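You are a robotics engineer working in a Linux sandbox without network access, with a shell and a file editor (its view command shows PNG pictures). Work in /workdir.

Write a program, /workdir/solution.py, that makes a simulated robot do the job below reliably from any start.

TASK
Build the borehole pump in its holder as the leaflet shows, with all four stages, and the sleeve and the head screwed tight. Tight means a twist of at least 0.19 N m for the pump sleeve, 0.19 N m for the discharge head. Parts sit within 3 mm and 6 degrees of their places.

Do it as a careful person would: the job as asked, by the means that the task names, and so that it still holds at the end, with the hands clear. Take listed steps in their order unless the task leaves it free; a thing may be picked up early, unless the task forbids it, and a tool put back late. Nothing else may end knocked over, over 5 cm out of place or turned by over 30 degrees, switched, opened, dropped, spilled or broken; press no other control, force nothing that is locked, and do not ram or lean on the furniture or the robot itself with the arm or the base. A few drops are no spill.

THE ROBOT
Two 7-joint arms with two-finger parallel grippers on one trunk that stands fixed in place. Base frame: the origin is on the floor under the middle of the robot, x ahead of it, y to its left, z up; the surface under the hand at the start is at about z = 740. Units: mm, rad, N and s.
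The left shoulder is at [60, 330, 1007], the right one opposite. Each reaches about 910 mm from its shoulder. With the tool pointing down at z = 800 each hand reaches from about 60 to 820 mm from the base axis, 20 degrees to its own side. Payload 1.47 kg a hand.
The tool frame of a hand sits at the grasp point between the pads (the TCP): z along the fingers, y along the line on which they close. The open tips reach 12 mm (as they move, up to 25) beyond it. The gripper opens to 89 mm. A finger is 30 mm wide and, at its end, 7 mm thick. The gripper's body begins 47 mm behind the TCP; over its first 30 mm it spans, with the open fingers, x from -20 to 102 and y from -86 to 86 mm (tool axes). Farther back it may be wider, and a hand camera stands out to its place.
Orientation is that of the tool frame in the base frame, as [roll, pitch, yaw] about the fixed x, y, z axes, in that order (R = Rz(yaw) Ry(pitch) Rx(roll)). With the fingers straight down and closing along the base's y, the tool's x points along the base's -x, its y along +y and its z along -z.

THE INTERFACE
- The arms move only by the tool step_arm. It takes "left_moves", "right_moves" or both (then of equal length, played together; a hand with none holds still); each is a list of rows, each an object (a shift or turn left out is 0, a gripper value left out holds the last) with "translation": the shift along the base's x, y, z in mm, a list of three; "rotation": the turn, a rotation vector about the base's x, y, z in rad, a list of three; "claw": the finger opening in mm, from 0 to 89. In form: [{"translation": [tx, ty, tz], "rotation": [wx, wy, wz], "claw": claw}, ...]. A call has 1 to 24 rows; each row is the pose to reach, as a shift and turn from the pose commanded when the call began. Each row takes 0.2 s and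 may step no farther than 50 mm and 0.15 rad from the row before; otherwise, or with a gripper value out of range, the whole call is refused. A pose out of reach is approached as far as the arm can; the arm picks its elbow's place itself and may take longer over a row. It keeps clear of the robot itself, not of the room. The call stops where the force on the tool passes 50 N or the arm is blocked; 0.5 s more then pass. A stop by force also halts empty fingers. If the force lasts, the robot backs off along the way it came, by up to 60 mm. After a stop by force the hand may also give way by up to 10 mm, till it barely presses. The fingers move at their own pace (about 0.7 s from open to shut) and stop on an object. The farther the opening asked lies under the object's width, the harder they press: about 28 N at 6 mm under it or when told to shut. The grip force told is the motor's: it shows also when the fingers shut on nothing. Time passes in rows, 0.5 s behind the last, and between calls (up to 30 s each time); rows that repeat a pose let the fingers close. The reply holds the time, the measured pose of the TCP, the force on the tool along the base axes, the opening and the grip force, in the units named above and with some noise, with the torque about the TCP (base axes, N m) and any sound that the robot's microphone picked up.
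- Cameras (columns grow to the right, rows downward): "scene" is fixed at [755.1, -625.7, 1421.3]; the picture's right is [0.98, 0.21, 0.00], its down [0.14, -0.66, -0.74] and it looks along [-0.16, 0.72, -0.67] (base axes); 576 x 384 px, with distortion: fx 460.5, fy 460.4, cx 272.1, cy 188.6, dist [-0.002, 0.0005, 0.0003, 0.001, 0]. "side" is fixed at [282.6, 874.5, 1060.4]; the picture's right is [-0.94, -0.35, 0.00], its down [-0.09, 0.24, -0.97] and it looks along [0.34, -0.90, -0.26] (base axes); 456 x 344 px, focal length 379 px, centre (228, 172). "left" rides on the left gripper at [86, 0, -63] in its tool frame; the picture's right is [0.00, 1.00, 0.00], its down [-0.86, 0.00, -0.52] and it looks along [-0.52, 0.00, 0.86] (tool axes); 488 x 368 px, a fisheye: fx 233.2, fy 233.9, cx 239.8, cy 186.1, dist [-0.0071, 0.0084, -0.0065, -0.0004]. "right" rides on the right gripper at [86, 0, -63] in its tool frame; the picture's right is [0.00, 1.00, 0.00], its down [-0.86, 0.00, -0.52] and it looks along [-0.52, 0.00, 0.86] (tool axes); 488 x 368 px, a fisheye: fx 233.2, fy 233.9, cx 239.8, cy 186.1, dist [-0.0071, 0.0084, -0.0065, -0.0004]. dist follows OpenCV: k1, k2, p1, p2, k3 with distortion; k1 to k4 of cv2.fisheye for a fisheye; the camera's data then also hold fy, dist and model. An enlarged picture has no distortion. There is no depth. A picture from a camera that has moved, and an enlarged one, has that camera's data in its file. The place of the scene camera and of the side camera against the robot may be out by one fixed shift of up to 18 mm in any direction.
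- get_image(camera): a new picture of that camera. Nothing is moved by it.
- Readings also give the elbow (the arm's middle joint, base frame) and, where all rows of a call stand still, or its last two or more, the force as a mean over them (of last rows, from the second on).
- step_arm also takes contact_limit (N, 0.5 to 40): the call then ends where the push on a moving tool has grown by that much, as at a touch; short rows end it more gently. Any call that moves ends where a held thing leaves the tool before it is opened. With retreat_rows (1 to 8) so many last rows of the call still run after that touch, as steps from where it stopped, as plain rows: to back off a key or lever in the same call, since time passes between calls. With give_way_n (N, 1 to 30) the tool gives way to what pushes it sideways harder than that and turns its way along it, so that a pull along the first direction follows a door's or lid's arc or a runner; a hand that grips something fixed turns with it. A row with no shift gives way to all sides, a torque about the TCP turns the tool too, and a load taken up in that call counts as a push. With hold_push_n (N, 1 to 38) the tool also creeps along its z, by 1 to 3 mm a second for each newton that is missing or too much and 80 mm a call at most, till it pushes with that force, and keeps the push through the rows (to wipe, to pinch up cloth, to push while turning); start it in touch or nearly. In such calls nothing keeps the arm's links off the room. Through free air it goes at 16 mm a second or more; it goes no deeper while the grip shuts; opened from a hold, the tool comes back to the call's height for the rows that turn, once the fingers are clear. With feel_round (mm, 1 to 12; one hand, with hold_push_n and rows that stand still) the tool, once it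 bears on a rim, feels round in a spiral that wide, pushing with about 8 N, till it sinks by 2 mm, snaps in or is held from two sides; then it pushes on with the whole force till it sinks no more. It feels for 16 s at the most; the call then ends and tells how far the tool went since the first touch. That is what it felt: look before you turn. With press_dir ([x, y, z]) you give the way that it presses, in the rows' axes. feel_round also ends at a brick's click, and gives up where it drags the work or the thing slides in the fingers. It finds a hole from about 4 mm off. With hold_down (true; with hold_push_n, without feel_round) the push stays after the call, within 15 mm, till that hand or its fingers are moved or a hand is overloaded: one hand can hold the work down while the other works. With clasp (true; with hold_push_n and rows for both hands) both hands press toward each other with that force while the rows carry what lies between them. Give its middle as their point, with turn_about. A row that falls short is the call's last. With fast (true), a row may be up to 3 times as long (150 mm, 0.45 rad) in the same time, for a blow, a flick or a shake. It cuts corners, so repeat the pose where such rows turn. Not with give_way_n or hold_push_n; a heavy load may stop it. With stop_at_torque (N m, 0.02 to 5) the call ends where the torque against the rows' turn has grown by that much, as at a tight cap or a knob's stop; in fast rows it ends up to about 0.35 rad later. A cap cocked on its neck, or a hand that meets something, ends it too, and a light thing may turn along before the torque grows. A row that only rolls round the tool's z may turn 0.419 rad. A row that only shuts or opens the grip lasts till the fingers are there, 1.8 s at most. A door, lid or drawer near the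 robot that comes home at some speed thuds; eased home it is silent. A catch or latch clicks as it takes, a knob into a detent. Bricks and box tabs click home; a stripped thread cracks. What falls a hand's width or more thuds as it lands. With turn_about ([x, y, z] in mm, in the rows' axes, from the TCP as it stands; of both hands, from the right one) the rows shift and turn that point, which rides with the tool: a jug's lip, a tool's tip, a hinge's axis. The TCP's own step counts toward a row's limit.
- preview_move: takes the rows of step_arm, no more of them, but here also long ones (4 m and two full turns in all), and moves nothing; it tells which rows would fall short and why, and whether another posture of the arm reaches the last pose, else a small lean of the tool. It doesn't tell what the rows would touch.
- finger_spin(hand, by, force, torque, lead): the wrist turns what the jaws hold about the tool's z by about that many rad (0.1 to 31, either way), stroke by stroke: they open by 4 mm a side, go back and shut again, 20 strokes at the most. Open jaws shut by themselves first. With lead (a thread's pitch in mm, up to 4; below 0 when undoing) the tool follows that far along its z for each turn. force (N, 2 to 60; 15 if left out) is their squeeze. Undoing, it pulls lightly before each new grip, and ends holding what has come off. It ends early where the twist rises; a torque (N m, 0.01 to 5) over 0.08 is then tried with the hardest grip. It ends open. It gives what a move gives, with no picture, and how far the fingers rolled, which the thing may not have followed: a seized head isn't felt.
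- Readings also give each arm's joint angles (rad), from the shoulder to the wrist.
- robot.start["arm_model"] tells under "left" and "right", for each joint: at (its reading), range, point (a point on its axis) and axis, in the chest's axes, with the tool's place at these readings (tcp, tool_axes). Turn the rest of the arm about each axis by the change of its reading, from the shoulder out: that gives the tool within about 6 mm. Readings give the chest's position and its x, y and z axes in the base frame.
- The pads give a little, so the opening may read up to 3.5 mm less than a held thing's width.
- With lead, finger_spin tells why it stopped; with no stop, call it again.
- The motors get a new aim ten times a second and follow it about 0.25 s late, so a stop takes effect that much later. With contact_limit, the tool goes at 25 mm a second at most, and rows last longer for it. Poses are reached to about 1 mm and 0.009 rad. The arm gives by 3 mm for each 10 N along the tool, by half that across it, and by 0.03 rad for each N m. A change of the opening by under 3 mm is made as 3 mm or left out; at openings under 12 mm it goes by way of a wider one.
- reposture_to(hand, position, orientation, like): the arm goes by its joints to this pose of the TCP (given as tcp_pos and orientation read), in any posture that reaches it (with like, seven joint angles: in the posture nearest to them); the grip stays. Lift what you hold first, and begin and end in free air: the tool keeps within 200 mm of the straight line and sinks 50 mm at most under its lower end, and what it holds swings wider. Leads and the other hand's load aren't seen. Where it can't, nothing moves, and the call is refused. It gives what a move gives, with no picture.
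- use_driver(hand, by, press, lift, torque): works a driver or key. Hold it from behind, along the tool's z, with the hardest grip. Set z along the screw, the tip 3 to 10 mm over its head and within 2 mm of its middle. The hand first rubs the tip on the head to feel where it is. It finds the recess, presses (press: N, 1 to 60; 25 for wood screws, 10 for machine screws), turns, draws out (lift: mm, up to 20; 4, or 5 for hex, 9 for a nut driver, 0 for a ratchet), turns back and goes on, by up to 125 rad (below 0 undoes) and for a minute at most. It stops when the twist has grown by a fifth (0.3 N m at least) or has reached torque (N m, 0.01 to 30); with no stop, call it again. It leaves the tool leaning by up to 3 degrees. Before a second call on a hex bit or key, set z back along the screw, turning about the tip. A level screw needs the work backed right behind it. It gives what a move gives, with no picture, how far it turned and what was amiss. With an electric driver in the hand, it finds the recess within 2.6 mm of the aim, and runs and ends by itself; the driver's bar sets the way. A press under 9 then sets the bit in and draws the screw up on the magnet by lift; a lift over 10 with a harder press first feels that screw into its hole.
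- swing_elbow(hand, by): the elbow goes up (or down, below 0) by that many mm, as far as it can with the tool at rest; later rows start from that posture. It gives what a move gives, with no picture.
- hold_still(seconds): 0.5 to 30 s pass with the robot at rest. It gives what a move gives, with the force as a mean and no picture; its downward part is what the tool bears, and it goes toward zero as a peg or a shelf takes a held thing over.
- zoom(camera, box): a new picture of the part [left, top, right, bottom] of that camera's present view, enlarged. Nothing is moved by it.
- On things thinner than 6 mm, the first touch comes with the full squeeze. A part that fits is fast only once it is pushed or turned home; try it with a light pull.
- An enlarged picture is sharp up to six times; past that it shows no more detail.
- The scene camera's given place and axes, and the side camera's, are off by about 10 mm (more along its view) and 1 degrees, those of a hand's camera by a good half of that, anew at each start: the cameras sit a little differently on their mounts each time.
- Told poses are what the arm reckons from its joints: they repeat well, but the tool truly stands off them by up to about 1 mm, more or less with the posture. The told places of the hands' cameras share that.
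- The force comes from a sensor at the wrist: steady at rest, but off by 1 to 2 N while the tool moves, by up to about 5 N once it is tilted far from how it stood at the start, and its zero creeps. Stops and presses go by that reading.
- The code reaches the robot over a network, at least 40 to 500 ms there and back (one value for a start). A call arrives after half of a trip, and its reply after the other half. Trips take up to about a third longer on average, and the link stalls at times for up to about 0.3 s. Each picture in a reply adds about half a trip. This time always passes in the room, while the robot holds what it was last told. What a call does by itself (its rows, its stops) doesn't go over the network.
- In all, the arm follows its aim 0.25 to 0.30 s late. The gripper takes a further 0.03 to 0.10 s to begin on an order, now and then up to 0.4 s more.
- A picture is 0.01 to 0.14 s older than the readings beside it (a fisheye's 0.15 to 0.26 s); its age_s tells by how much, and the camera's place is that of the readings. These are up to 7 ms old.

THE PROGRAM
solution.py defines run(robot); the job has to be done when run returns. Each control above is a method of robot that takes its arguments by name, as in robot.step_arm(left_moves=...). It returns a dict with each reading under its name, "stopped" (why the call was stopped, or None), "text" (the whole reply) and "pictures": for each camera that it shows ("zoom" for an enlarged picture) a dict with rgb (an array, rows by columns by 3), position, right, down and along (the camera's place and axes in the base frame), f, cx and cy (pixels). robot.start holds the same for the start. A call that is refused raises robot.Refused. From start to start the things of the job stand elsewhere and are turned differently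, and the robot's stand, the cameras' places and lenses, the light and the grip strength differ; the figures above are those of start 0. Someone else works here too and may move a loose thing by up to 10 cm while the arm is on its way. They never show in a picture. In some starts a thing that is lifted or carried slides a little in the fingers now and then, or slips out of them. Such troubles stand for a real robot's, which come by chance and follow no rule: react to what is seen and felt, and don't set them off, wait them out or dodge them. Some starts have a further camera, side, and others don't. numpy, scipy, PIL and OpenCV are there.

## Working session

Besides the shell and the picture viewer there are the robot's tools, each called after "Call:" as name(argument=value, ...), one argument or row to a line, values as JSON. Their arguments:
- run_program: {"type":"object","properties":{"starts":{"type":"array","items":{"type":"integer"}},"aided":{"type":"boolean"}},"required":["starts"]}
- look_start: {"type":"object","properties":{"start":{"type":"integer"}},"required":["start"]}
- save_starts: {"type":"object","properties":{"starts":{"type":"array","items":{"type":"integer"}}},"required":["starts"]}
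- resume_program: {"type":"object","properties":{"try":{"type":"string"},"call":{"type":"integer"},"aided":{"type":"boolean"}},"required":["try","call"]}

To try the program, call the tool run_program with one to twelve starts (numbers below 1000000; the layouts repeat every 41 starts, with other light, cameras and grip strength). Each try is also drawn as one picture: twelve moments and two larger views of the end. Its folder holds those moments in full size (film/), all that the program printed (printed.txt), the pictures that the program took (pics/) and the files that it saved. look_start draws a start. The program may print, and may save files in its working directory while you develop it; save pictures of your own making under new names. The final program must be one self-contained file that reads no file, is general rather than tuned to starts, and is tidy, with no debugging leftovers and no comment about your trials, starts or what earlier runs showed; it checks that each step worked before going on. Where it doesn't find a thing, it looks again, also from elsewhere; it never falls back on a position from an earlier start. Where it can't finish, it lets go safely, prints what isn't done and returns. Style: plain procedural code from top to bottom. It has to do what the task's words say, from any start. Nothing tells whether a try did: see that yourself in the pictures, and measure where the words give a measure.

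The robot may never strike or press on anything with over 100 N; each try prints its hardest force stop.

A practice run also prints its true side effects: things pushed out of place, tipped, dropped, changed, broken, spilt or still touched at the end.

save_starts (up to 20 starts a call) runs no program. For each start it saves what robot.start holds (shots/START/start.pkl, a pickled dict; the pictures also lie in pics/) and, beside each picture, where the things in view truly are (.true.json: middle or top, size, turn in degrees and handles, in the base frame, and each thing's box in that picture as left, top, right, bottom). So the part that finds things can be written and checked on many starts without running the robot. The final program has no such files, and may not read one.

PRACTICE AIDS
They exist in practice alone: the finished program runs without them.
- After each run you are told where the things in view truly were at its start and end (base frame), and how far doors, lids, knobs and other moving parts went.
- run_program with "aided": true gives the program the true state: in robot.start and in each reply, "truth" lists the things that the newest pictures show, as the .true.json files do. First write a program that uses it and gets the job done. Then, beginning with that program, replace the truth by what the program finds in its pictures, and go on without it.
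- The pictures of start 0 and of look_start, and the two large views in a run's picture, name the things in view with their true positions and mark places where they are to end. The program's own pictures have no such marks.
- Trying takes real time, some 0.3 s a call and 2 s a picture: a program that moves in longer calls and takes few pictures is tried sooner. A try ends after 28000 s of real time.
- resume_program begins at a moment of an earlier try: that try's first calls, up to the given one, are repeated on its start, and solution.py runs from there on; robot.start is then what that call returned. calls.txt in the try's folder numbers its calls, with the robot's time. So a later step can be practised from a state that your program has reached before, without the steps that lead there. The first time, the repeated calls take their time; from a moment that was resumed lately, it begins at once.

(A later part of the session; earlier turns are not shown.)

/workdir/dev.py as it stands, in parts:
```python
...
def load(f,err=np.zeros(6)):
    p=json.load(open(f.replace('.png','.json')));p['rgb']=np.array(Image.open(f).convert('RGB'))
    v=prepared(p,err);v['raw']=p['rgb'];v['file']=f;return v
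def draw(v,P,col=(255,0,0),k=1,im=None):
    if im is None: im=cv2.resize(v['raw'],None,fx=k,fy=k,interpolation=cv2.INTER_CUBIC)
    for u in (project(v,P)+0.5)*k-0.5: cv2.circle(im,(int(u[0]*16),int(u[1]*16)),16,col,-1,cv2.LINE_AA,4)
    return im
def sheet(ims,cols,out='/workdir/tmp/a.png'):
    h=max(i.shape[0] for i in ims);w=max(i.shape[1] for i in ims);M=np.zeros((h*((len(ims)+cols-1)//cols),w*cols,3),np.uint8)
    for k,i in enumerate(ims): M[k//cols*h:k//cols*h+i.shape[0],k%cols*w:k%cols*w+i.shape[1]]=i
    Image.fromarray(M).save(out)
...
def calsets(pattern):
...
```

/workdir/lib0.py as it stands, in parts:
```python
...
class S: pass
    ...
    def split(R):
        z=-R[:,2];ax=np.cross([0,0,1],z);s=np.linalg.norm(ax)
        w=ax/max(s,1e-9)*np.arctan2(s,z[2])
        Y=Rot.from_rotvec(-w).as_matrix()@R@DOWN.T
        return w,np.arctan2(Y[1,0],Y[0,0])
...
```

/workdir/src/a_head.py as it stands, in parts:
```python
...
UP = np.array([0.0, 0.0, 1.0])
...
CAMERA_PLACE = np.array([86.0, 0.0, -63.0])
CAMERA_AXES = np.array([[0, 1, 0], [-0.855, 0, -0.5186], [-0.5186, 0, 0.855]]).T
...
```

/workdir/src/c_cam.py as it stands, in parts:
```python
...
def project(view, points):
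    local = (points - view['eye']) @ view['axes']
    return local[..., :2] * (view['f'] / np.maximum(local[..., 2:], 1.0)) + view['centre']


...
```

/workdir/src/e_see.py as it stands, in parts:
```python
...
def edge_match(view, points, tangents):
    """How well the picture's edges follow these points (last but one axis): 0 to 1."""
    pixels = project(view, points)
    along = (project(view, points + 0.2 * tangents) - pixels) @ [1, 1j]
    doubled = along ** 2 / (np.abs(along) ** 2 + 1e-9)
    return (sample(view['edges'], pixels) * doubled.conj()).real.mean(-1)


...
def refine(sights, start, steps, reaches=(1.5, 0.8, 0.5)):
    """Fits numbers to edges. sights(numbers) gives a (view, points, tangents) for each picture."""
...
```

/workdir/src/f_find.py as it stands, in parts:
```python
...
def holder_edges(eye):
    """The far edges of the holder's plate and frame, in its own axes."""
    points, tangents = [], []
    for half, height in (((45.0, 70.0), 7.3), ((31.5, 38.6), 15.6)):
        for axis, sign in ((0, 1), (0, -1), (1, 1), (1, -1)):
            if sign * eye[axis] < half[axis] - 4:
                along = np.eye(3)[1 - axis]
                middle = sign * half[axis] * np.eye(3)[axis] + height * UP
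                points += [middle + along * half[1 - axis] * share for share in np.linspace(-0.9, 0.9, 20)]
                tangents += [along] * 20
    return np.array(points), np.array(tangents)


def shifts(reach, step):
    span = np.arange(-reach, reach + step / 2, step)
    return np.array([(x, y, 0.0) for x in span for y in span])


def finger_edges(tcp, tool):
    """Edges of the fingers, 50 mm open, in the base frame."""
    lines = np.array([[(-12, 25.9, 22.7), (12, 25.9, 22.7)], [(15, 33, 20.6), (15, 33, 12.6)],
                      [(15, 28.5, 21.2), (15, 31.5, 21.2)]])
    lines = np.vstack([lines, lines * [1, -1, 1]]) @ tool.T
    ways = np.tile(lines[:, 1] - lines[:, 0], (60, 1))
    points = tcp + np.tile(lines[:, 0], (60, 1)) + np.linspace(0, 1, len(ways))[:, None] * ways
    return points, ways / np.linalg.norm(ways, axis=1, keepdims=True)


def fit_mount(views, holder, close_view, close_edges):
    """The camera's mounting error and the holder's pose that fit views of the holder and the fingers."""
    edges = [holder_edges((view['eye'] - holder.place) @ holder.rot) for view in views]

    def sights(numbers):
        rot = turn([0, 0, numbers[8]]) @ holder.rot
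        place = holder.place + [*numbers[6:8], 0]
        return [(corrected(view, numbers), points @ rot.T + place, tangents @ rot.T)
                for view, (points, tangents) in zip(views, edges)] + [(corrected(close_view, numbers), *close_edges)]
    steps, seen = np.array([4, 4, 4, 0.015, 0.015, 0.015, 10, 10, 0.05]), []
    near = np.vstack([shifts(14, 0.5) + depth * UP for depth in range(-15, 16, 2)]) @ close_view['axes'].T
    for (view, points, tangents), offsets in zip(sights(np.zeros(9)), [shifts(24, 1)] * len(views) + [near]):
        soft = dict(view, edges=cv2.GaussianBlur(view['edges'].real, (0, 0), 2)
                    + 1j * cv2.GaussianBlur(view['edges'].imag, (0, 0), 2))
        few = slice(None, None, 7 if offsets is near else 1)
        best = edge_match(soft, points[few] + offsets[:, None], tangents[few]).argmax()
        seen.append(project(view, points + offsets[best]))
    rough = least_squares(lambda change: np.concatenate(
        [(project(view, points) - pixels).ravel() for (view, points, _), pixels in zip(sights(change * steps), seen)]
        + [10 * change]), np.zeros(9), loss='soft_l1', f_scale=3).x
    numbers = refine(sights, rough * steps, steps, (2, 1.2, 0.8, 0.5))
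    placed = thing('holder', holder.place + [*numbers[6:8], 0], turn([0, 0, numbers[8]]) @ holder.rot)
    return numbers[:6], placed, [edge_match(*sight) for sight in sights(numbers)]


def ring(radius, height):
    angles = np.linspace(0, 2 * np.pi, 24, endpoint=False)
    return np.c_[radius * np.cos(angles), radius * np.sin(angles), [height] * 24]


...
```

```bash
cd /workdir; python3 - <<'E'
s=open('src/f_find.py').read()
s=s.replace("(((45.0, 70.0), 7.3), ((31.5, 38.6), 15.6))","(((45.05, 69.9), 6.65), ((31.7, 38.7), 14.9))")
s=s.replace("""[[(-12, 25.9, 22.7), (12, 25.9, 22.7)], [(15, 33, 20.6), (15, 33, 12.6)],
                      [(15, 28.5, 21.2), (15, 31.5, 21.2)]]""","""[[(-12, 25.35, 21.55), (12, 25.35, 21.55)], [(15, 32.6, 20), (15, 32.6, 12)],
                      [(15, 28, 20.95), (15, 31, 20.95)]]""")
s=s.replace("np.array([4, 4, 4, 0.015, 0.015, 0.015, 10, 10, 0.05])","np.array([4, 4, 8, 0.01, 0.01, 0.01, 10, 10, 0.05])").replace("range(-15, 16, 2)","range(-20, 21, 2)")
open('src/f_find.py','w').write(s)
E
grep -h "yaw impeller" runs/031*/notes.txt | awk '{printf "%s/%s ", $5,$6}'; echo
python3 - <<'E'
from dev import *
ims=[]
for d in ('031_start110','031_start107','031_start86'):
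    calls={int(l.split()[0]):float(l.split()[1]) for l in open(f'runs/{d}/calls.txt') if 'zoom' in l}
    fs=sorted(glob.glob(f'runs/{d}/pics/*zoom.png'));idx=dict(zip(calls.values(),fs))
    ts=[int(l.split()[0]) for l in open(f'runs/{d}/notes.txt') if 'yaw impeller' in l]
    for t in ts[-4:]:
        f=[v for k,v in idx.items() if int(k)==t][0];im=np.array(Image.open(f).convert('RGB'))
        ims.append(cv2.resize(im[230:488,115:373],None,fx=1.4,fy=1.4,interpolation=cv2.INTER_CUBIC))
sheet(ims[:8],4)
E
```

```text
0.91/0.71 0.93/0.73 0.87/0.75 0.95/0.64 0.88/0.65 0.93/0.71 0.95/0.74 0.93/0.7 0.94/0.71 0.95/0.72 0.97/0.75 0.94/0.72 0.93/0.73 0.95/0.68 0.95/0.72 0.96/0.7 0.95/0.75 0.91/0.69 0.89/0.7 0.69/0.58 0.92/0.8 Traceback (most recent call last):
  File "<stdin>", line 8, in <module>
IndexError: list index out of range
```

View /workdir/tmp/a.png

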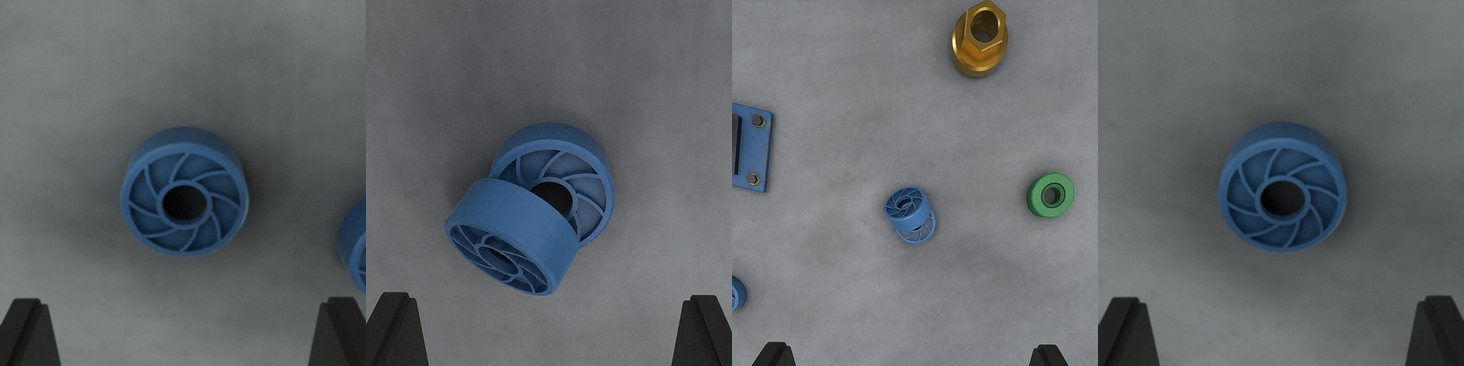

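```bash
cd /workdir; python3 - <<'E'
from dev import *
ims=[]
for d in ('031_start110',):
    calls=[float(l.split()[1]) for l in open(f'runs/{d}/calls.txt') if 'zoom' in l]
    fs=sorted(glob.glob(f'runs/{d}/pics/*zoom.png'))
    L=[l for l in open(f'runs/{d}/notes.txt') if 'yaw impeller' in l];print(L[-4:])
    for l in L[-4:]:
        t=int(l.split()[0]);f=fs[np.argmin(np.abs(np.array(calls)-t-0.5))];im=np.array(Image.open(f).convert('RGB'))
        ims.append(cv2.resize(im[230:488,115:373],None,fx=1.4,fy=1.4,interpolation=cv2.INTER_CUBIC))
sheet(ims[:8],4)
E
awk '$1>=350 && $1<=382' runs/031_start110/notes.txt | grep -v held
```

```text
['299 yaw impeller 49.27 0.93 0.71\n', '356 yaw impeller 46.98 0.95 0.74\n', '364 yaw impeller 59.59 0.93 0.7\n', '370 yaw impeller 59.59 0.94 0.71\n']
356 TRUTH impeller [-0.5  -0.9   2.11] tilt 0 0.85 yaw 14.59
356 yaw impeller 46.98 0.95 0.74
356 axis diffuser [ 2.54 -0.81] 0.68
361 lower impeller True 38.91 [ 0.04 -0.45 38.91] [-0.9, 0.2, 1.5]
364 TRUTH impeller [-0.32 -0.75  1.71] tilt 1 0.24 yaw 1.36
364 yaw impeller 59.59 0.93 0.7
364 axis diffuser [ 2.72 -1.97] 0.74
368 lower impeller True 39.01 [ 0.53  0.33 39.01] [-1.5, 0.1, 2.1]
370 TRUTH impeller [-0.45 -1.14  2.21] tilt 1 0.24 yaw 1.46
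370 yaw impeller 59.59 0.94 0.71
370 axis diffuser [ 2.43 -1.86] 0.75
375 lower impeller True 2.31 [-0.69  0.52  2.31] [-1.4, 0.8, 1.2]
379 seated impeller 3.0 0.79 0.77 0.33
379 plan (0.0, 'left')
```

View /workdir/tmp/a.png

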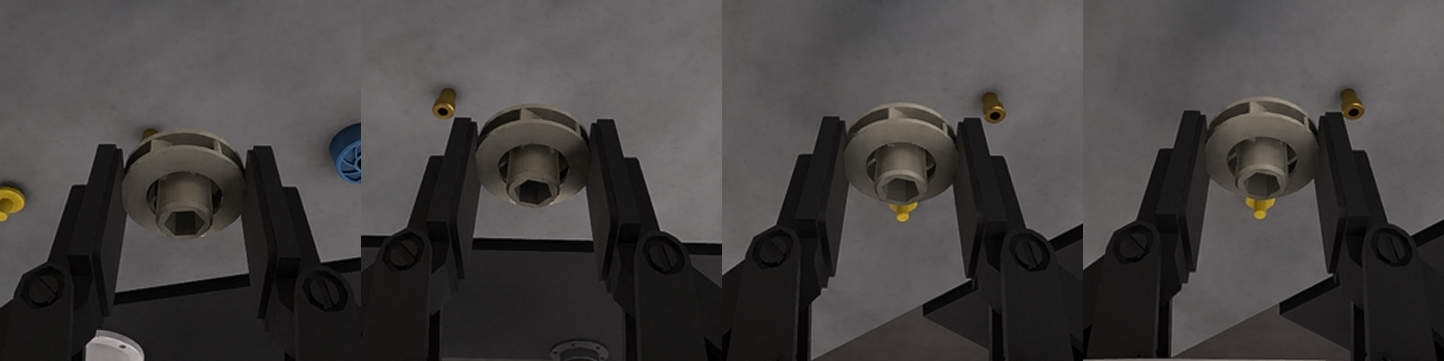

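```bash
cd /workdir; python3 - <<'E'
from dev import *
ims=[]
for d,ks in (('031_start110',(1,2,3,4,12,13)),('031_start86',(2,4,5,10,11,12))):
    calls=[float(l.split()[1]) for l in open(f'runs/{d}/calls.txt') if 'zoom' in l]
    fs=sorted(glob.glob(f'runs/{d}/pics/*zoom.png'))
    L=[l for l in open(f'runs/{d}/notes.txt') if ' axis ' in l]
    for k in ks:
        t=int(L[k].split()[0]);v=load(fs[np.argmin(np.abs(np.array(calls)-t-0.5))])
        u=project(v,np.array([570 if '110' in d else 670,80,880.])).astype(int);u=np.maximum(u,70)
        im=v['raw'][u[1]-70:u[1]+70,u[0]-70:u[0]+70]
        ims.append(cv2.resize(im,None,fx=1.8,fy=1.8,interpolation=cv2.INTER_CUBIC))
sheet(ims,6)
E
```

```text
(no output)
```

View /workdir/tmp/a.png

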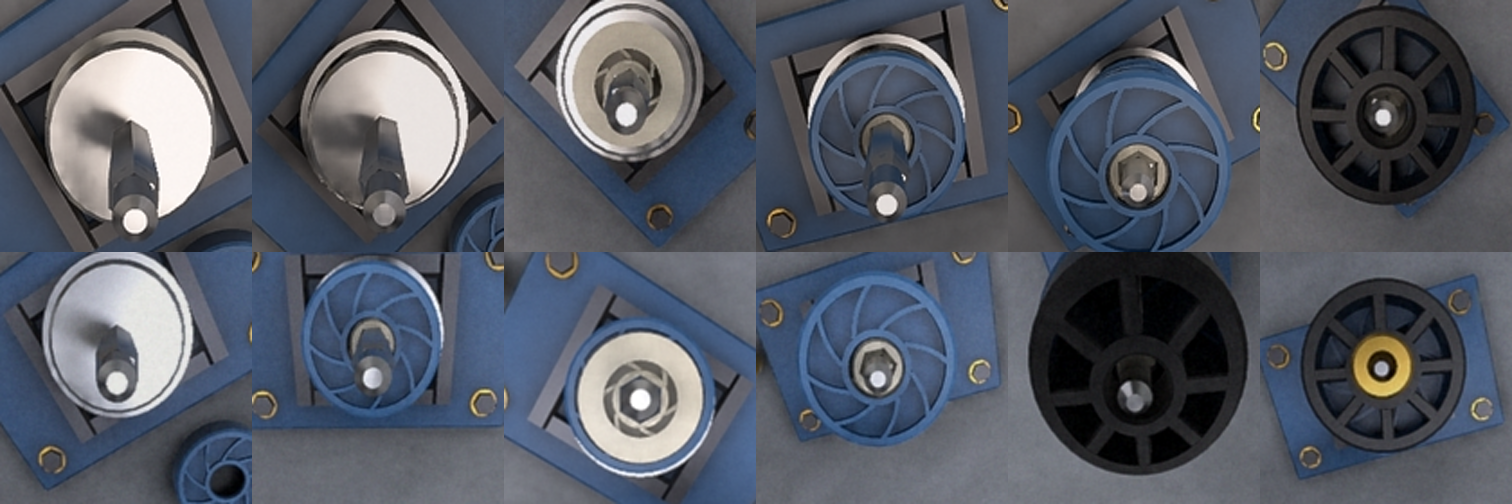

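```bash
cd /workdir; cat >> dev.py <<'E'
def runviews(d,word):
    """(note words, calibrated view, holder) for each note line holding the word"""
    calls=np.array([float(l.split()[1]) for l in open(f'{d}/calls.txt') if 'zoom' in l])
    fs=sorted(glob.glob(f'{d}/pics/*zoom.png'));M={}
    for c in calsets(d):
        v=c['fingers'];R=v['told_axes']@CAMERA_AXES.T;tcp=v['told_eye']-R@CAMERA_PLACE
        m,h,q=fit_mount(c['views'],c['holder'],v,finger_edges(tcp,R));M['right' if 'right' in c['name'] else 'left']=m
    out=[];hand='left'
    for l in open(f'{d}/notes.txt'):
        if ' plan ' in l or ' raise ' in l or ' relay ' in l: hand='right' if 'right' in l else 'left'
        if word in l:
            f=fs[np.argmin(np.abs(calls-int(l.split()[0])-0.5))];out.append((l.split(),load(f,M[hand]),h,hand))
    return out
E
cat > t14.py <<'E'
from dev import *
TR={'110':(570,80),'86':(670,79.3),'95':(570,-20),'98':(570,30),'107':(570,29.3)}
for s,tr in TR.items():
    V=runviews(f'runs/031_start{s}',' axis ');E=[]
    for w,v,h,hand in V:
        if w[2] in('holder','seat','sleeve'): continue
        points=h.place+ring(2,154);tangents=np.cross(UP,ring(1,0));offsets=shifts(4,0.25)
        m=edge_match(v,points+offsets[:,None],tangents);start=offsets[m.argmax()]
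        far=m[np.linalg.norm(offsets-start,axis=1)>1].max()
        sh=refine(lambda n:[(v,points+[*n,0],tangents)],start[:2],[1,1],(0.4,0.3))
        r=refine(lambda n:[(v,h.place+ring(n[0],154)+[*sh,0],tangents)],[2],[1],(0.4,0.3))
        E.append(np.r_[h.place[:2]+sh-tr,m.max(),far,r]);print(s,w[0],hand[0],w[2],E[-1]) if s in('110','86') else 0
    print(s,np.mean(E,0),np.std(E,0),np.min(E,0)[2],np.max(E,0)[3])
E
python3 t14.py
```

```text
110 147 l body [0.31 0.18 0.98 0.35 2.  ]
110 176 l body [0.15 0.29 0.88 0.45 1.98]
110 209 r impeller [ 0.47 -1.92  0.98  0.53  1.98]
110 241 l diffuser [0.93 0.6  0.98 0.49 1.98]
110 271 l impeller [0.89 0.14 0.97 0.36 1.99]
110 299 l diffuser [1.   0.47 0.98 0.59 1.99]
110 327 l impeller [1.   0.21 0.97 0.49 1.98]
110 356 l diffuser [1.13 0.53 0.98 0.67 1.97]
110 364 l diffuser [ 1.21 -2.7   0.57  0.41  2.03]
110 370 l diffuser [ 1.83 -0.18  0.71  0.65  1.96]
110 397 l impeller [1.07 0.62 0.96 0.44 1.97]
110 425 l diffuser [0.83 0.27 0.95 0.49 1.95]
110 455 r spider [ 0.39 -1.66  0.98  0.73  1.95]
110 487 l bush [1.19 0.13 0.99 0.75 1.99]
110 [ 0.88 -0.22  0.92  0.53  1.98] [0.42 1.02 0.12 0.13 0.02] 0.5715549581091234 0.7529974644076448
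86 143 l body [1.11 1.51 0.97 0.47 2.  ]
86 179 l body [1.21 1.63 0.97 0.68 2.01]
86 211 l impeller [1.27 1.18 0.98 0.55 2.02]
86 247 l diffuser [1.33 1.34 0.97 0.46 1.96]
86 286 r impeller [-0.35  0.78  0.97  0.67  1.98]
86 324 l diffuser [1.46 1.5  0.98 0.71 1.98]
86 365 r impeller [-0.33  0.57  0.97  0.51  1.98]
86 404 l diffuser [1.19 1.15 0.96 0.74 1.96]
86 443 r impeller [-0.38  0.87  0.96  0.81  1.95]
86 478 l diffuser [1.46 1.39 0.97 0.73 1.98]
86 509 l spider [0.64 1.81 0.74 0.56 1.99]
86 544 l bush [1.55 1.42 0.98 0.81 2.  ]
86 [0.85 1.26 0.95 0.64 1.99] [0.73 0.35 0.06 0.12 0.02] 0.7439526589961974 0.8055737825802295
95 [0.65 0.02 0.97 0.62 1.99] [0.48 0.41 0.01 0.1  0.04] 0.9575555714466807 0.8607071667952481
98 [ 0.58 -0.22  0.93  0.63  2.01] [0.63 1.14 0.15 0.14 0.03] 0.37973105450711403 0.8238555242817007
107 [-0.13  0.4   0.91  0.63  2.04] [0.28 0.22 0.02 0.06 0.01] 0.8861174964140254 0.6741025272701986
```

```bash
cd /workdir; cat > t15.py <<'E'
from dev import *
ims=[]
for s,ts in (('110',(356,364,370)),('86',(509,)),('98',(435,440,446,452))):
    for w,v,h,hand in runviews(f'runs/031_start{s}',' axis '):
        if int(w[0]) in ts:
            points=h.place+ring(2,154);tangents=np.cross(UP,ring(1,0));offsets=shifts(4,0.25)
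            m=edge_match(v,points+offsets[:,None],tangents);start=offsets[m.argmax()];print(s,w[0],start,m.max(),json.load(open(v['file'].replace('png','json'))).get('age_s'))
            u=project(v,h.place+154*UP).astype(int);im=draw(v,points+start,k=3);u=u*3
            ims.append(im[u[1]-150:u[1]+150,u[0]-150:u[0]+150])
sheet(ims,4)
E
python3 t15.py
```

```text
110 356 [1. 0. 0.] 0.9797102084494241 0.239
110 364 [ 1.   -3.25  0.  ] 0.5715549581091234 0.247
110 370 [ 1.5 -1.   0. ] 0.7124667233719341 0.229
86 509 [0.  0.5 0. ] 0.7439526589961974 0.233
98 435 [-0.25 -1.    0.  ] 0.9714062292796508 0.167
98 440 [-0.25 -0.75  0.  ] 0.9611675734080025 0.162
98 446 [ 0.25 -0.75  0.  ] 0.9706888944839535 0.185
98 452 [ 0.25 -1.    0.  ] 0.973770392173478 0.182
```

View /workdir/tmp/a.png

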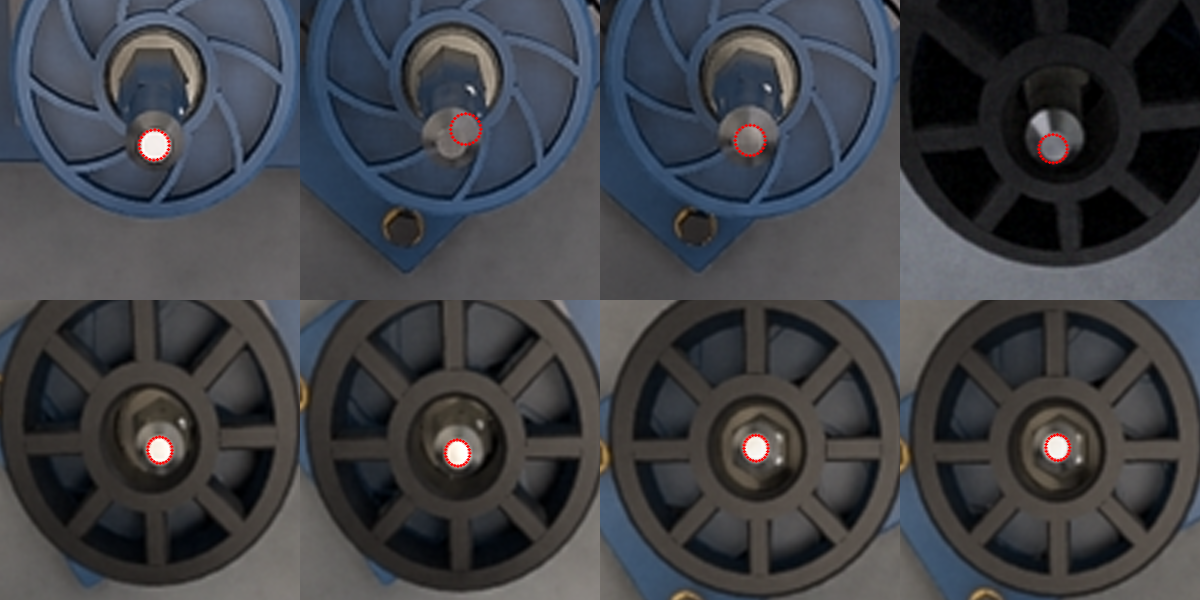

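```bash
cd /workdir && ls -la . src && cat mk.sh && wc -l src/*.py && cat src/a_head.py src/b_arm.py
```

```text
.:
total 208
drwxr-xr-x 10 agent agent  4096 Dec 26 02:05 .
drwxr-xr-x 22 root  root   4096 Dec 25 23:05 ..
drwx------  3 agent agent  4096 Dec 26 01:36 .config
drwxr-xr-x  2 agent agent  4096 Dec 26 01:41 __pycache__
-rw-r--r--  1 agent agent  3803 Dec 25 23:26 cal0.py
-rw-r--r--  1 agent agent   968 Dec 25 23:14 cam.py
-rw-r--r--  1 agent agent  3444 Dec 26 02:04 dev.py
-rw-r--r--  1 agent agent   371 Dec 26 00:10 e.py
-rw-r--r--  1 agent agent    48 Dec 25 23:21 last.sh
-rw-r--r--  1 agent agent  9757 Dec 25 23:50 lib0.py
-rwxr-xr-x  1 agent agent   179 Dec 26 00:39 mk.sh
-rw-r--r--  1 agent agent   604 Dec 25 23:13 mont.py
drwxr-xr-x  2 agent agent  4096 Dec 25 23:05 pics
-rw-r--r--  1 agent agent  1185 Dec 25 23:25 prof.py
drwxr-xr-x 57 agent agent  4096 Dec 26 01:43 runs
drwxr-xr-x 47 agent agent  4096 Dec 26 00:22 shots
-rw-r--r--  1 agent agent 58899 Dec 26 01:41 solution.py
drwxr-xr-x  2 agent agent  4096 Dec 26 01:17 src
drwxr-xr-x  3 agent agent  4096 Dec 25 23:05 start0
-rw-r--r--  1 agent agent   972 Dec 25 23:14 stats.py
-rw-r--r--  1 agent agent  1322 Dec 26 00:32 t1.py
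-rw-r--r--  1 agent agent   704 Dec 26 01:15 t10.py
-rw-r--r--  1 agent agent  1265 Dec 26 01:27 t11.py
-rw-r--r--  1 agent agent   960 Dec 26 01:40 t12.py
-rw-r--r--  1 agent agent  2574 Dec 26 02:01 t13.py
-rw-r--r--  1 agent agent   846 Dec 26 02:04 t14.py
-rw-r--r--  1 agent agent   625 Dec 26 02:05 t15.py
-rw-r--r--  1 agent agent  1063 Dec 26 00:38 t2.py
-rw-r--r--  1 agent agent   562 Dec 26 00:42 t3.py
-rw-r--r--  1 agent agent  1013 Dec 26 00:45 t4.py
-rw-r--r--  1 agent agent   651 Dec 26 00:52 t5.py
-rw-r--r--  1 agent agent   455 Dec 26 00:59 t6.py
-rw-r--r--  1 agent agent   565 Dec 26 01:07 t7.py
-rw-r--r--  1 agent agent  2192 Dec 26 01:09 t8.py
-rw-r--r--  1 agent agent   314 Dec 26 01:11 t9.py
drwxr-xr-x  2 agent agent  4096 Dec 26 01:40 tmp

src:
total 92
drwxr-xr-x  2 agent agent  4096 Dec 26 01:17 .
drwxr-xr-x 10 agent agent  4096 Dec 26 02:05 ..
-rw-r--r--  1 agent agent   661 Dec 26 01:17 a_head.py
-rw-r--r--  1 agent agent  5795 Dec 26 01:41 b_arm.py
-rw-r--r--  1 agent agent  2580 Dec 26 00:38 c_cam.py
-rw-r--r--  1 agent agent  3475 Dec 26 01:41 d_shape.py
-rw-r--r--  1 agent agent  5192 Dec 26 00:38 e_see.py
-rw-r--r--  1 agent agent 11019 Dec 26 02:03 f_find.py
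-rw-r--r--  1 agent agent  9849 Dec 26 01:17 g_plan.py
-rw-r--r--  1 agent agent  7276 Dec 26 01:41 h_hold.py
-rw-r--r--  1 agent agent  7095 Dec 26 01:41 i_build.py
-rw-r--r--  1 agent agent  4163 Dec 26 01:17 j_sleeve.py
-rw-r--r--  1 agent agent  1335 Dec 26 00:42 m_survey.py
-rw-r--r--  1 agent agent  1795 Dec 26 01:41 z_main.py
#!/bin/bash
cd /workdir; cat src/[a-l]_*.py src/${1:-z_main.py} > solution.py; python3 -m pyflakes solution.py 2>/dev/null || python3 -m py_compile solution.py; wc -l solution.py
   25 src/a_head.py
  144 src/b_arm.py
   51 src/c_cam.py
   52 src/d_shape.py
   95 src/e_see.py
  217 src/f_find.py
  209 src/g_plan.py
  157 src/h_hold.py
  161 src/i_build.py
   95 src/j_sleeve.py
   35 src/m_survey.py
   44 src/z_main.py
 1285 total
"""Builds the borehole pump in its holder, in the order of the leaflet. Units: mm, rad, N."""
from itertools import product
from types import SimpleNamespace

import cv2
import numpy as np
from scipy.optimize import least_squares
from scipy.spatial.transform import Rotation

HANDS = ('left', 'right')
SIDE = {'left': 1, 'right': -1}
TABLE = 740.0
TRAVEL = TABLE + 270
UP = np.array([0.0, 0.0, 1.0])
DOWN = np.diag([-1.0, 1.0, -1.0])
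CAMERA_PLACE = np.array([86.0, 0.0, -63.0])
CAMERA_AXES = np.array([[0, 1, 0], [-0.855, 0, -0.5186], [-0.5186, 0, 0.855]]).T

S = SimpleNamespace()


class Trouble(Exception):
    """A step went wrong; the text tells how."""


# ---------------------------------------------------------------- arms

def call(name, **args):
    reply = getattr(S.robot, name)(**args)
    S.seen = reply  # note
    if 'left_tcp_pos' in reply:
        S.now = reply
    return reply


def pose(hand):
    return (np.array(S.now[hand + '_tcp_pos']),
            Rotation.from_euler('xyz', S.now[hand + '_orientation']).as_matrix())


def turn(vector):
    return Rotation.from_rotvec(vector).as_matrix()


def heading(yaw):
    return np.array([np.cos(yaw), np.sin(yaw), 0.0])


def aim(yaw, tilt=0.0, roll=0.0):
    """Tool axes. The camera looks toward yaw; a tilt lifts the camera, a roll lifts one finger."""
    return turn([0, 0, yaw]) @ turn([roll, 0, 0]) @ turn([0, tilt, 0]) @ DOWN


def shoulder(hand):
    return S.chest + S.arms[hand]['point'][0]


def bearing(hand, place):
    way = np.asarray(place)[:2] - shoulder(hand)[:2]
    return np.arctan2(way[1], way[0])


def chain(hand, joints):
    """Tool poses, joint axes and points on them for rows of joint angles."""
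    arm = S.arms[hand]
    rot, shift = np.tile(np.eye(3), (len(joints), 1, 1)), np.tile(S.chest, (len(joints), 1))
    axes, points = [], []
    for k in range(7):
        axes.append(rot @ arm['axis'][k])
        points.append(rot @ arm['point'][k] + shift)
        step = turn(axes[k] * (joints[:, k, None] - arm['at'][k]))
        rot = step @ rot
        shift = np.einsum('nij,nj->ni', step, shift - points[k]) + points[k]
    return (rot @ arm['tcp'] + shift, rot @ np.transpose(arm['tool_axes']),
            np.stack(axes, 1), np.stack(points, 1))


def posture(hand, places, rots):
    """Elbow-up joint angles for tool poses, and how strained each is (infinite: out of reach)."""
    places, rots = np.reshape(places, (-1, 3)), np.reshape(rots, (-1, 3, 3))
    wrist = places - 247 * rots[:, :, 2] - shoulder(hand)
    toward = np.arctan2(wrist[:, 1], wrist[:, 0])
    joints = np.tile([0, 0.3, 0, 1.5, 0, 1.2, 0], (len(places), 1))
    joints[:, 0] = -SIDE[hand] * toward
    yaw = np.arctan2(-rots[:, 0, 1], rots[:, 1, 1])
    joints[:, 6] = SIDE[hand] * ((yaw - toward) % (2 * np.pi) - np.pi)
    free = [0, 1, 3, 4, 5, 6]
    for _ in range(25):
        tcp, rot, axes, points = chain(hand, joints)
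        miss = np.hstack([(places - tcp) / 300,
                          Rotation.from_matrix(rots @ rot.transpose(0, 2, 1)).as_rotvec()])
        jac = np.concatenate([np.cross(axes, tcp[:, None] - points) / 300, axes], 2)[:, free]
        step = np.linalg.solve(jac @ jac.transpose(0, 2, 1) + 0.002 * np.eye(6),
                               jac @ miss[..., None])[..., 0]
        joints[:, free] += step / np.maximum(1, np.abs(step).max(1, keepdims=True) / 0.4)
    low, high = np.transpose(S.arms[hand]['range'])
    room = np.minimum(joints - low, high - joints).min(1)
    strain = (np.maximum(0, 0.95 - joints[:, 3]) * 4 + np.maximum(0, 0.5 - joints[:, 5]) * 3
              + np.maximum(0, np.abs(joints[:, 6]) - 1.8) + np.maximum(0, np.abs(joints[:, 4]) - 1))
    reached = (np.linalg.norm(miss, axis=1) < 0.005) & (room > 0.3) & (joints[:, 3] > 0.42)
    return joints, np.where(reached, strain, np.inf)


def line(hand, place, rot=None, claw=None, touch=None):
    """Moves the tool straight to a pose. Returns True if the move was stopped on the way."""
    for _ in range(4):
        here, now = pose(hand)
        shift = np.asarray(place) - here
        spin = Rotation.from_matrix((now if rot is None else rot) @ now.T).as_rotvec()
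        count = int(max(np.linalg.norm(shift) / (5 if touch else 40), np.linalg.norm(spin) / 0.12)) + 1
        rows = [{'translation': (shift * i / count).tolist(), 'rotation': (spin * i / count).tolist()}
                for i in range(1, min(count, 23) + 1)]
        if claw is not None:
            rows = [dict(row, claw=float(claw)) for row in rows]
        limit = {'contact_limit': touch} if touch else {}
        if call('step_arm', **{hand + '_moves': rows + rows[-1:]}, **limit)['stopped']:
            return True
        if count <= 23:
            break
    return False


def arrived(hand, place, within=3.0):
    return np.linalg.norm(pose(hand)[0] - place) < within


def fingers(hand, opening):
    call('step_arm', **{hand + '_moves': [{'claw': float(np.clip(opening, 0, 89))}] * 2})
    return S.now[hand + '_grip_width']


def over(hand, place, rot, height):
    """The point at travel height over a place, drawn in to where the arm has room, and its posture."""
    points = shoulder(hand) + np.linspace(1, 0.6, 11)[:, None] * (place - shoulder(hand))
    points[:, 2] = max(height, place[2])
    joints, strain = posture(hand, points, [rot] * 11)
    best = np.argmin(np.maximum(strain, 0.3) + 0.1 * np.arange(11))
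    return points[best], joints[best]


def travel(hand, place, rot, claw=None, height=TRAVEL):
    """Takes the tool up, across and down to a pose in free air; the other arm makes way."""
    other = HANDS[hand == 'left']
    if not np.allclose(place, parking(hand)):
        park(other)
    here, now = pose(hand)
    if here[2] < height - 5:
        line(hand, over(hand, here, now, height)[0])
    top, joints = over(hand, place, rot, height)
    try:
        call('reposture_to', hand=hand, position=top.tolist(),
             orientation=Rotation.from_matrix(rot).as_euler('xyz').tolist(), like=joints.tolist())
    except S.robot.Refused:
        line(hand, top, rot)
    if claw is not None or not arrived(hand, place):
        line(hand, place, rot, claw)
    if not arrived(hand, place, 5):
        raise Trouble(f'the {hand} hand does not reach its aim')


def parking(hand):
    return shoulder(hand) + [280, 130 * SIDE[hand], 30]


def park(hand):
    if not arrived(hand, parking(hand), 10):
        travel(hand, parking(hand), aim(np.pi))
```

```bash
cd /workdir && cat src/c_cam.py src/d_shape.py
```

```text
# ---------------------------------------------------------------- pictures

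def corrected(view, error):
    """The view with its camera shifted and turned by a mounting error."""
    return dict(view, eye=view['told_eye'] + view['told_axes'] @ error[:3],
                axes=view['told_axes'] @ turn(error[3:6]))


def project(view, points):
    local = (points - view['eye']) @ view['axes']
    return local[..., :2] * (view['f'] / np.maximum(local[..., 2:], 1.0)) + view['centre']


def look(hand, target, radius):
    """An enlarged picture of a ball round the target from the hand's camera."""
    tcp, rot = pose(hand)
    lens = S.robot.start['pictures'][hand]
    camera = corrected({'told_eye': tcp + rot @ CAMERA_PLACE, 'told_axes': rot @ CAMERA_AXES},
                       S.mount[hand])
    local = (target - camera['eye']) @ camera['axes']
    off = max(np.hypot(*local[:2]), 1e-6)
    middle = local[:2] / off * np.arctan2(off, local[2]) * lens['f'] + [lens['cx'], lens['cy']]
    half = lens['f'] * np.arctan(radius / np.linalg.norm(local))
    middle = np.clip(middle, half, np.array(lens['rgb'].shape[1::-1]) - half)
    box = [int(v) for v in (*(middle - half), *(middle + half))]
    return prepared(call('zoom', camera=hand, box=box)['pictures']['zoom'], S.mount[hand])


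def edge_field(rgb):
    """Edges as complex numbers: the size tells how clear they are, the angle is their doubled way."""
    level = np.log(rgb + 25)
    across, down = cv2.Sobel(level, -1, 1, 0) / 8, cv2.Sobel(level, -1, 0, 1) / 8
    power = (across ** 2 + down ** 2).sum(2) + 0.03 ** 2
    return ((down ** 2 - across ** 2).sum(2) - 2j * (across * down).sum(2)) / power


def prepared(picture, error):
    """A view: the camera, the smoothed picture, its edges and the colour of the table in it."""
    rgb = cv2.GaussianBlur(np.asarray(picture['rgb'], np.float32), (0, 0), 0.9)
    u, _, vt = np.linalg.svd(np.transpose([picture['right'], picture['down'], picture['along']]))
    return corrected({'told_eye': np.array(picture['position']), 'told_axes': u @ vt,
                      'f': picture['f'], 'centre': np.array([picture['cx'], picture['cy']]),
                      'rgb': rgb, 'edges': edge_field(rgb), 'free': np.ones(rgb.shape[:2], np.float32),
                      'grey': np.median(rgb[::4, ::4], (0, 1))}, error)


def viewpoint(target, rot, slant, distance):
    """Where the tool stands for its camera to see the target, slant away from the tool's axis."""
    return target - rot @ (CAMERA_PLACE + distance * np.array([-np.sin(slant), 0, np.cos(slant)]))


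# Sections of the parts: (radius, height) corners, counter-clockwise. A third entry marks a corner
# that shows as an edge from every side.
SECTION = {
    'body': [(0, 0), (28.5, 0), (28.5, 8), (29, 8), (29, 9.8, 1), (25.3, 10), (25.3, 13), (15, 13),
             (15, 33.3), (25.3, 33.3), (25.3, 44.5), (23.8, 46, 1), (5.5, 46), (5.5, 123), (4, 126), (4, 144),
             (2, 146), (0, 146)],
    'screen': [(26.2, 0), (28.9, 0), (28.9, 24, 1), (26.2, 24, 1)],
    'impeller': [(5.6, 0), (19.9, 0), (19.9, 9, 1), (11.8, 9.8, 1), (11.8, 2), (8.5, 2), (8.5, 18.3),
                 (7.8, 19), (5.6, 19, 1)],
    'diffuser': [(9, 0), (25.3, 0), (25.3, 19), (24.3, 20), (22.3, 20), (22.3, 15), (11, 15), (11, 20),
                 (9, 20, 1)],
    'spider': [(7.3, 0), (24.8, 0), (25.3, 0.5), (25.3, 15), (24.3, 16), (21, 16), (21, 4), (11.5, 4),
               (11.5, 16), (8.3, 16), (7.3, 15)],
    'bush': [(4.3, 0), (6, 0), (7, 1), (7, 16), (8.9, 16), (8.9, 23.2), (8.1, 24, 1), (4.3, 24, 1)],
    'seat': [(9.6, 0), (24.8, 0), (25.3, 0.5), (25.3, 17), (24.4, 18), (14.5, 18.2, 1), (12.5, 18.2, 1),
             (9.6, 15.3)],
    'poppet': [(0, 0), (7.5, 0), (9, 1.5), (9, 7.5), (15, 7.5), (15, 11), (13, 12.3), (6, 12.3), (6, 27),
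               (5, 28), (0, 28)],
    'sleeve': [(26.2, 0), (28.9, 0), (28.9, 136, 1), (26.2, 136, 1)],
    'head': [(12.9, 0), (24, 0), (25.5, 1.5), (25.5, 8.2), (28.9, 8.2), (28.9, 21.5), (26.5, 24, 1),
             (21.3, 24), (21.3, 43), (20.5, 44), (14.3, 44, 1), (12.9, 42.6, 1)],
}

# How the parts are told apart: a rim that shows from above and a ring on the top (radius, height);
# the ranges of that ring's red, blue and brightness against the table, and of the middle's unevenness.
LOOKS = {
    'body': ((24.5, 46), (15, 46), (-0.06, 0.05), (-0.07, 0.07), (-0.4, 0.9), (0.17, 9)),
    'screen': ((27.5, 24), (27.5, 24), (-0.06, 0.05), (-0.07, 0.07), (-0.4, 0.9), (0, 0.07)),
    'impeller': ((19.9, 9), (16, 9.4), (-0.04, 0.07), (-0.16, -0.04), (0.3, 0.8), (0, 9)),
    'diffuser': ((24.8, 19), (17, 17), (-0.5, -0.12), (0.13, 0.4), (-0.5, 0.1), (0, 9)),
    'spider': ((24.8, 15), (16, 12), (-0.05, 0.1), (-0.1, 0.05), (-2.5, -0.6), (0, 9)),
    'bush': ((8.7, 23), (6.8, 24), (-0.05, 0.28), (-0.8, -0.1), (-0.5, 0.8), (0, 9)),
    'seat': ((25, 17), (20, 18), (-0.7, -0.28), (-0.55, -0.28), (-0.2, 0.4), (0, 9)),
    'poppet': ((15, 10), (9, 12.3), (0.08, 0.22), (-1.3, -0.7), (0.0, 0.5), (0, 9)),
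    'head': ((28.5, 22), (25, 24), (0.05, 0.32), (-1.0, -0.25), (-0.6, 0.7), (0, 9)),
}

# Where an upright part is gripped: its width there, the finger tips' height, and the lowest they may come.
GRIP = {'body': (10, 80, 50), 'screen': (57.5, 14, 2), 'impeller': (40, 1.5, 1.5), 'diffuser': (50, 10, 2),
        'spider': (50, 6, 2), 'bush': (17.7, 16, 2), 'seat': (50.4, 8, 2), 'poppet': (12, 16, 13.5),
        'sleeve': (58, 107, 2), 'head': (57, 11, 2)}
UPRIGHT_GRIPS = [(0, 0), (0.26, 0), (-0.26, 0), (0.44, 0), (-0.44, 0), (0.62, 0), (0, 9), (0, -9), (0.8, 0)]

# The leaflet's order, with the height of each part's foot over the table once it is in place.
STEPS = [('body', 8), ('screen', 18), ('impeller', 54), ('diffuser', 54), ('impeller', 74), ('diffuser', 74),
         ('impeller', 94), ('diffuser', 94), ('impeller', 114), ('diffuser', 114), ('spider', 134),
         ('bush', 134), ('seat', 150), ('poppet', 161), ('sleeve', 42), ('head', 170)]
THREAD = {'sleeve': 5.0, 'head': 4.0}
PITCH = 1.5
TIGHT = 0.19
```

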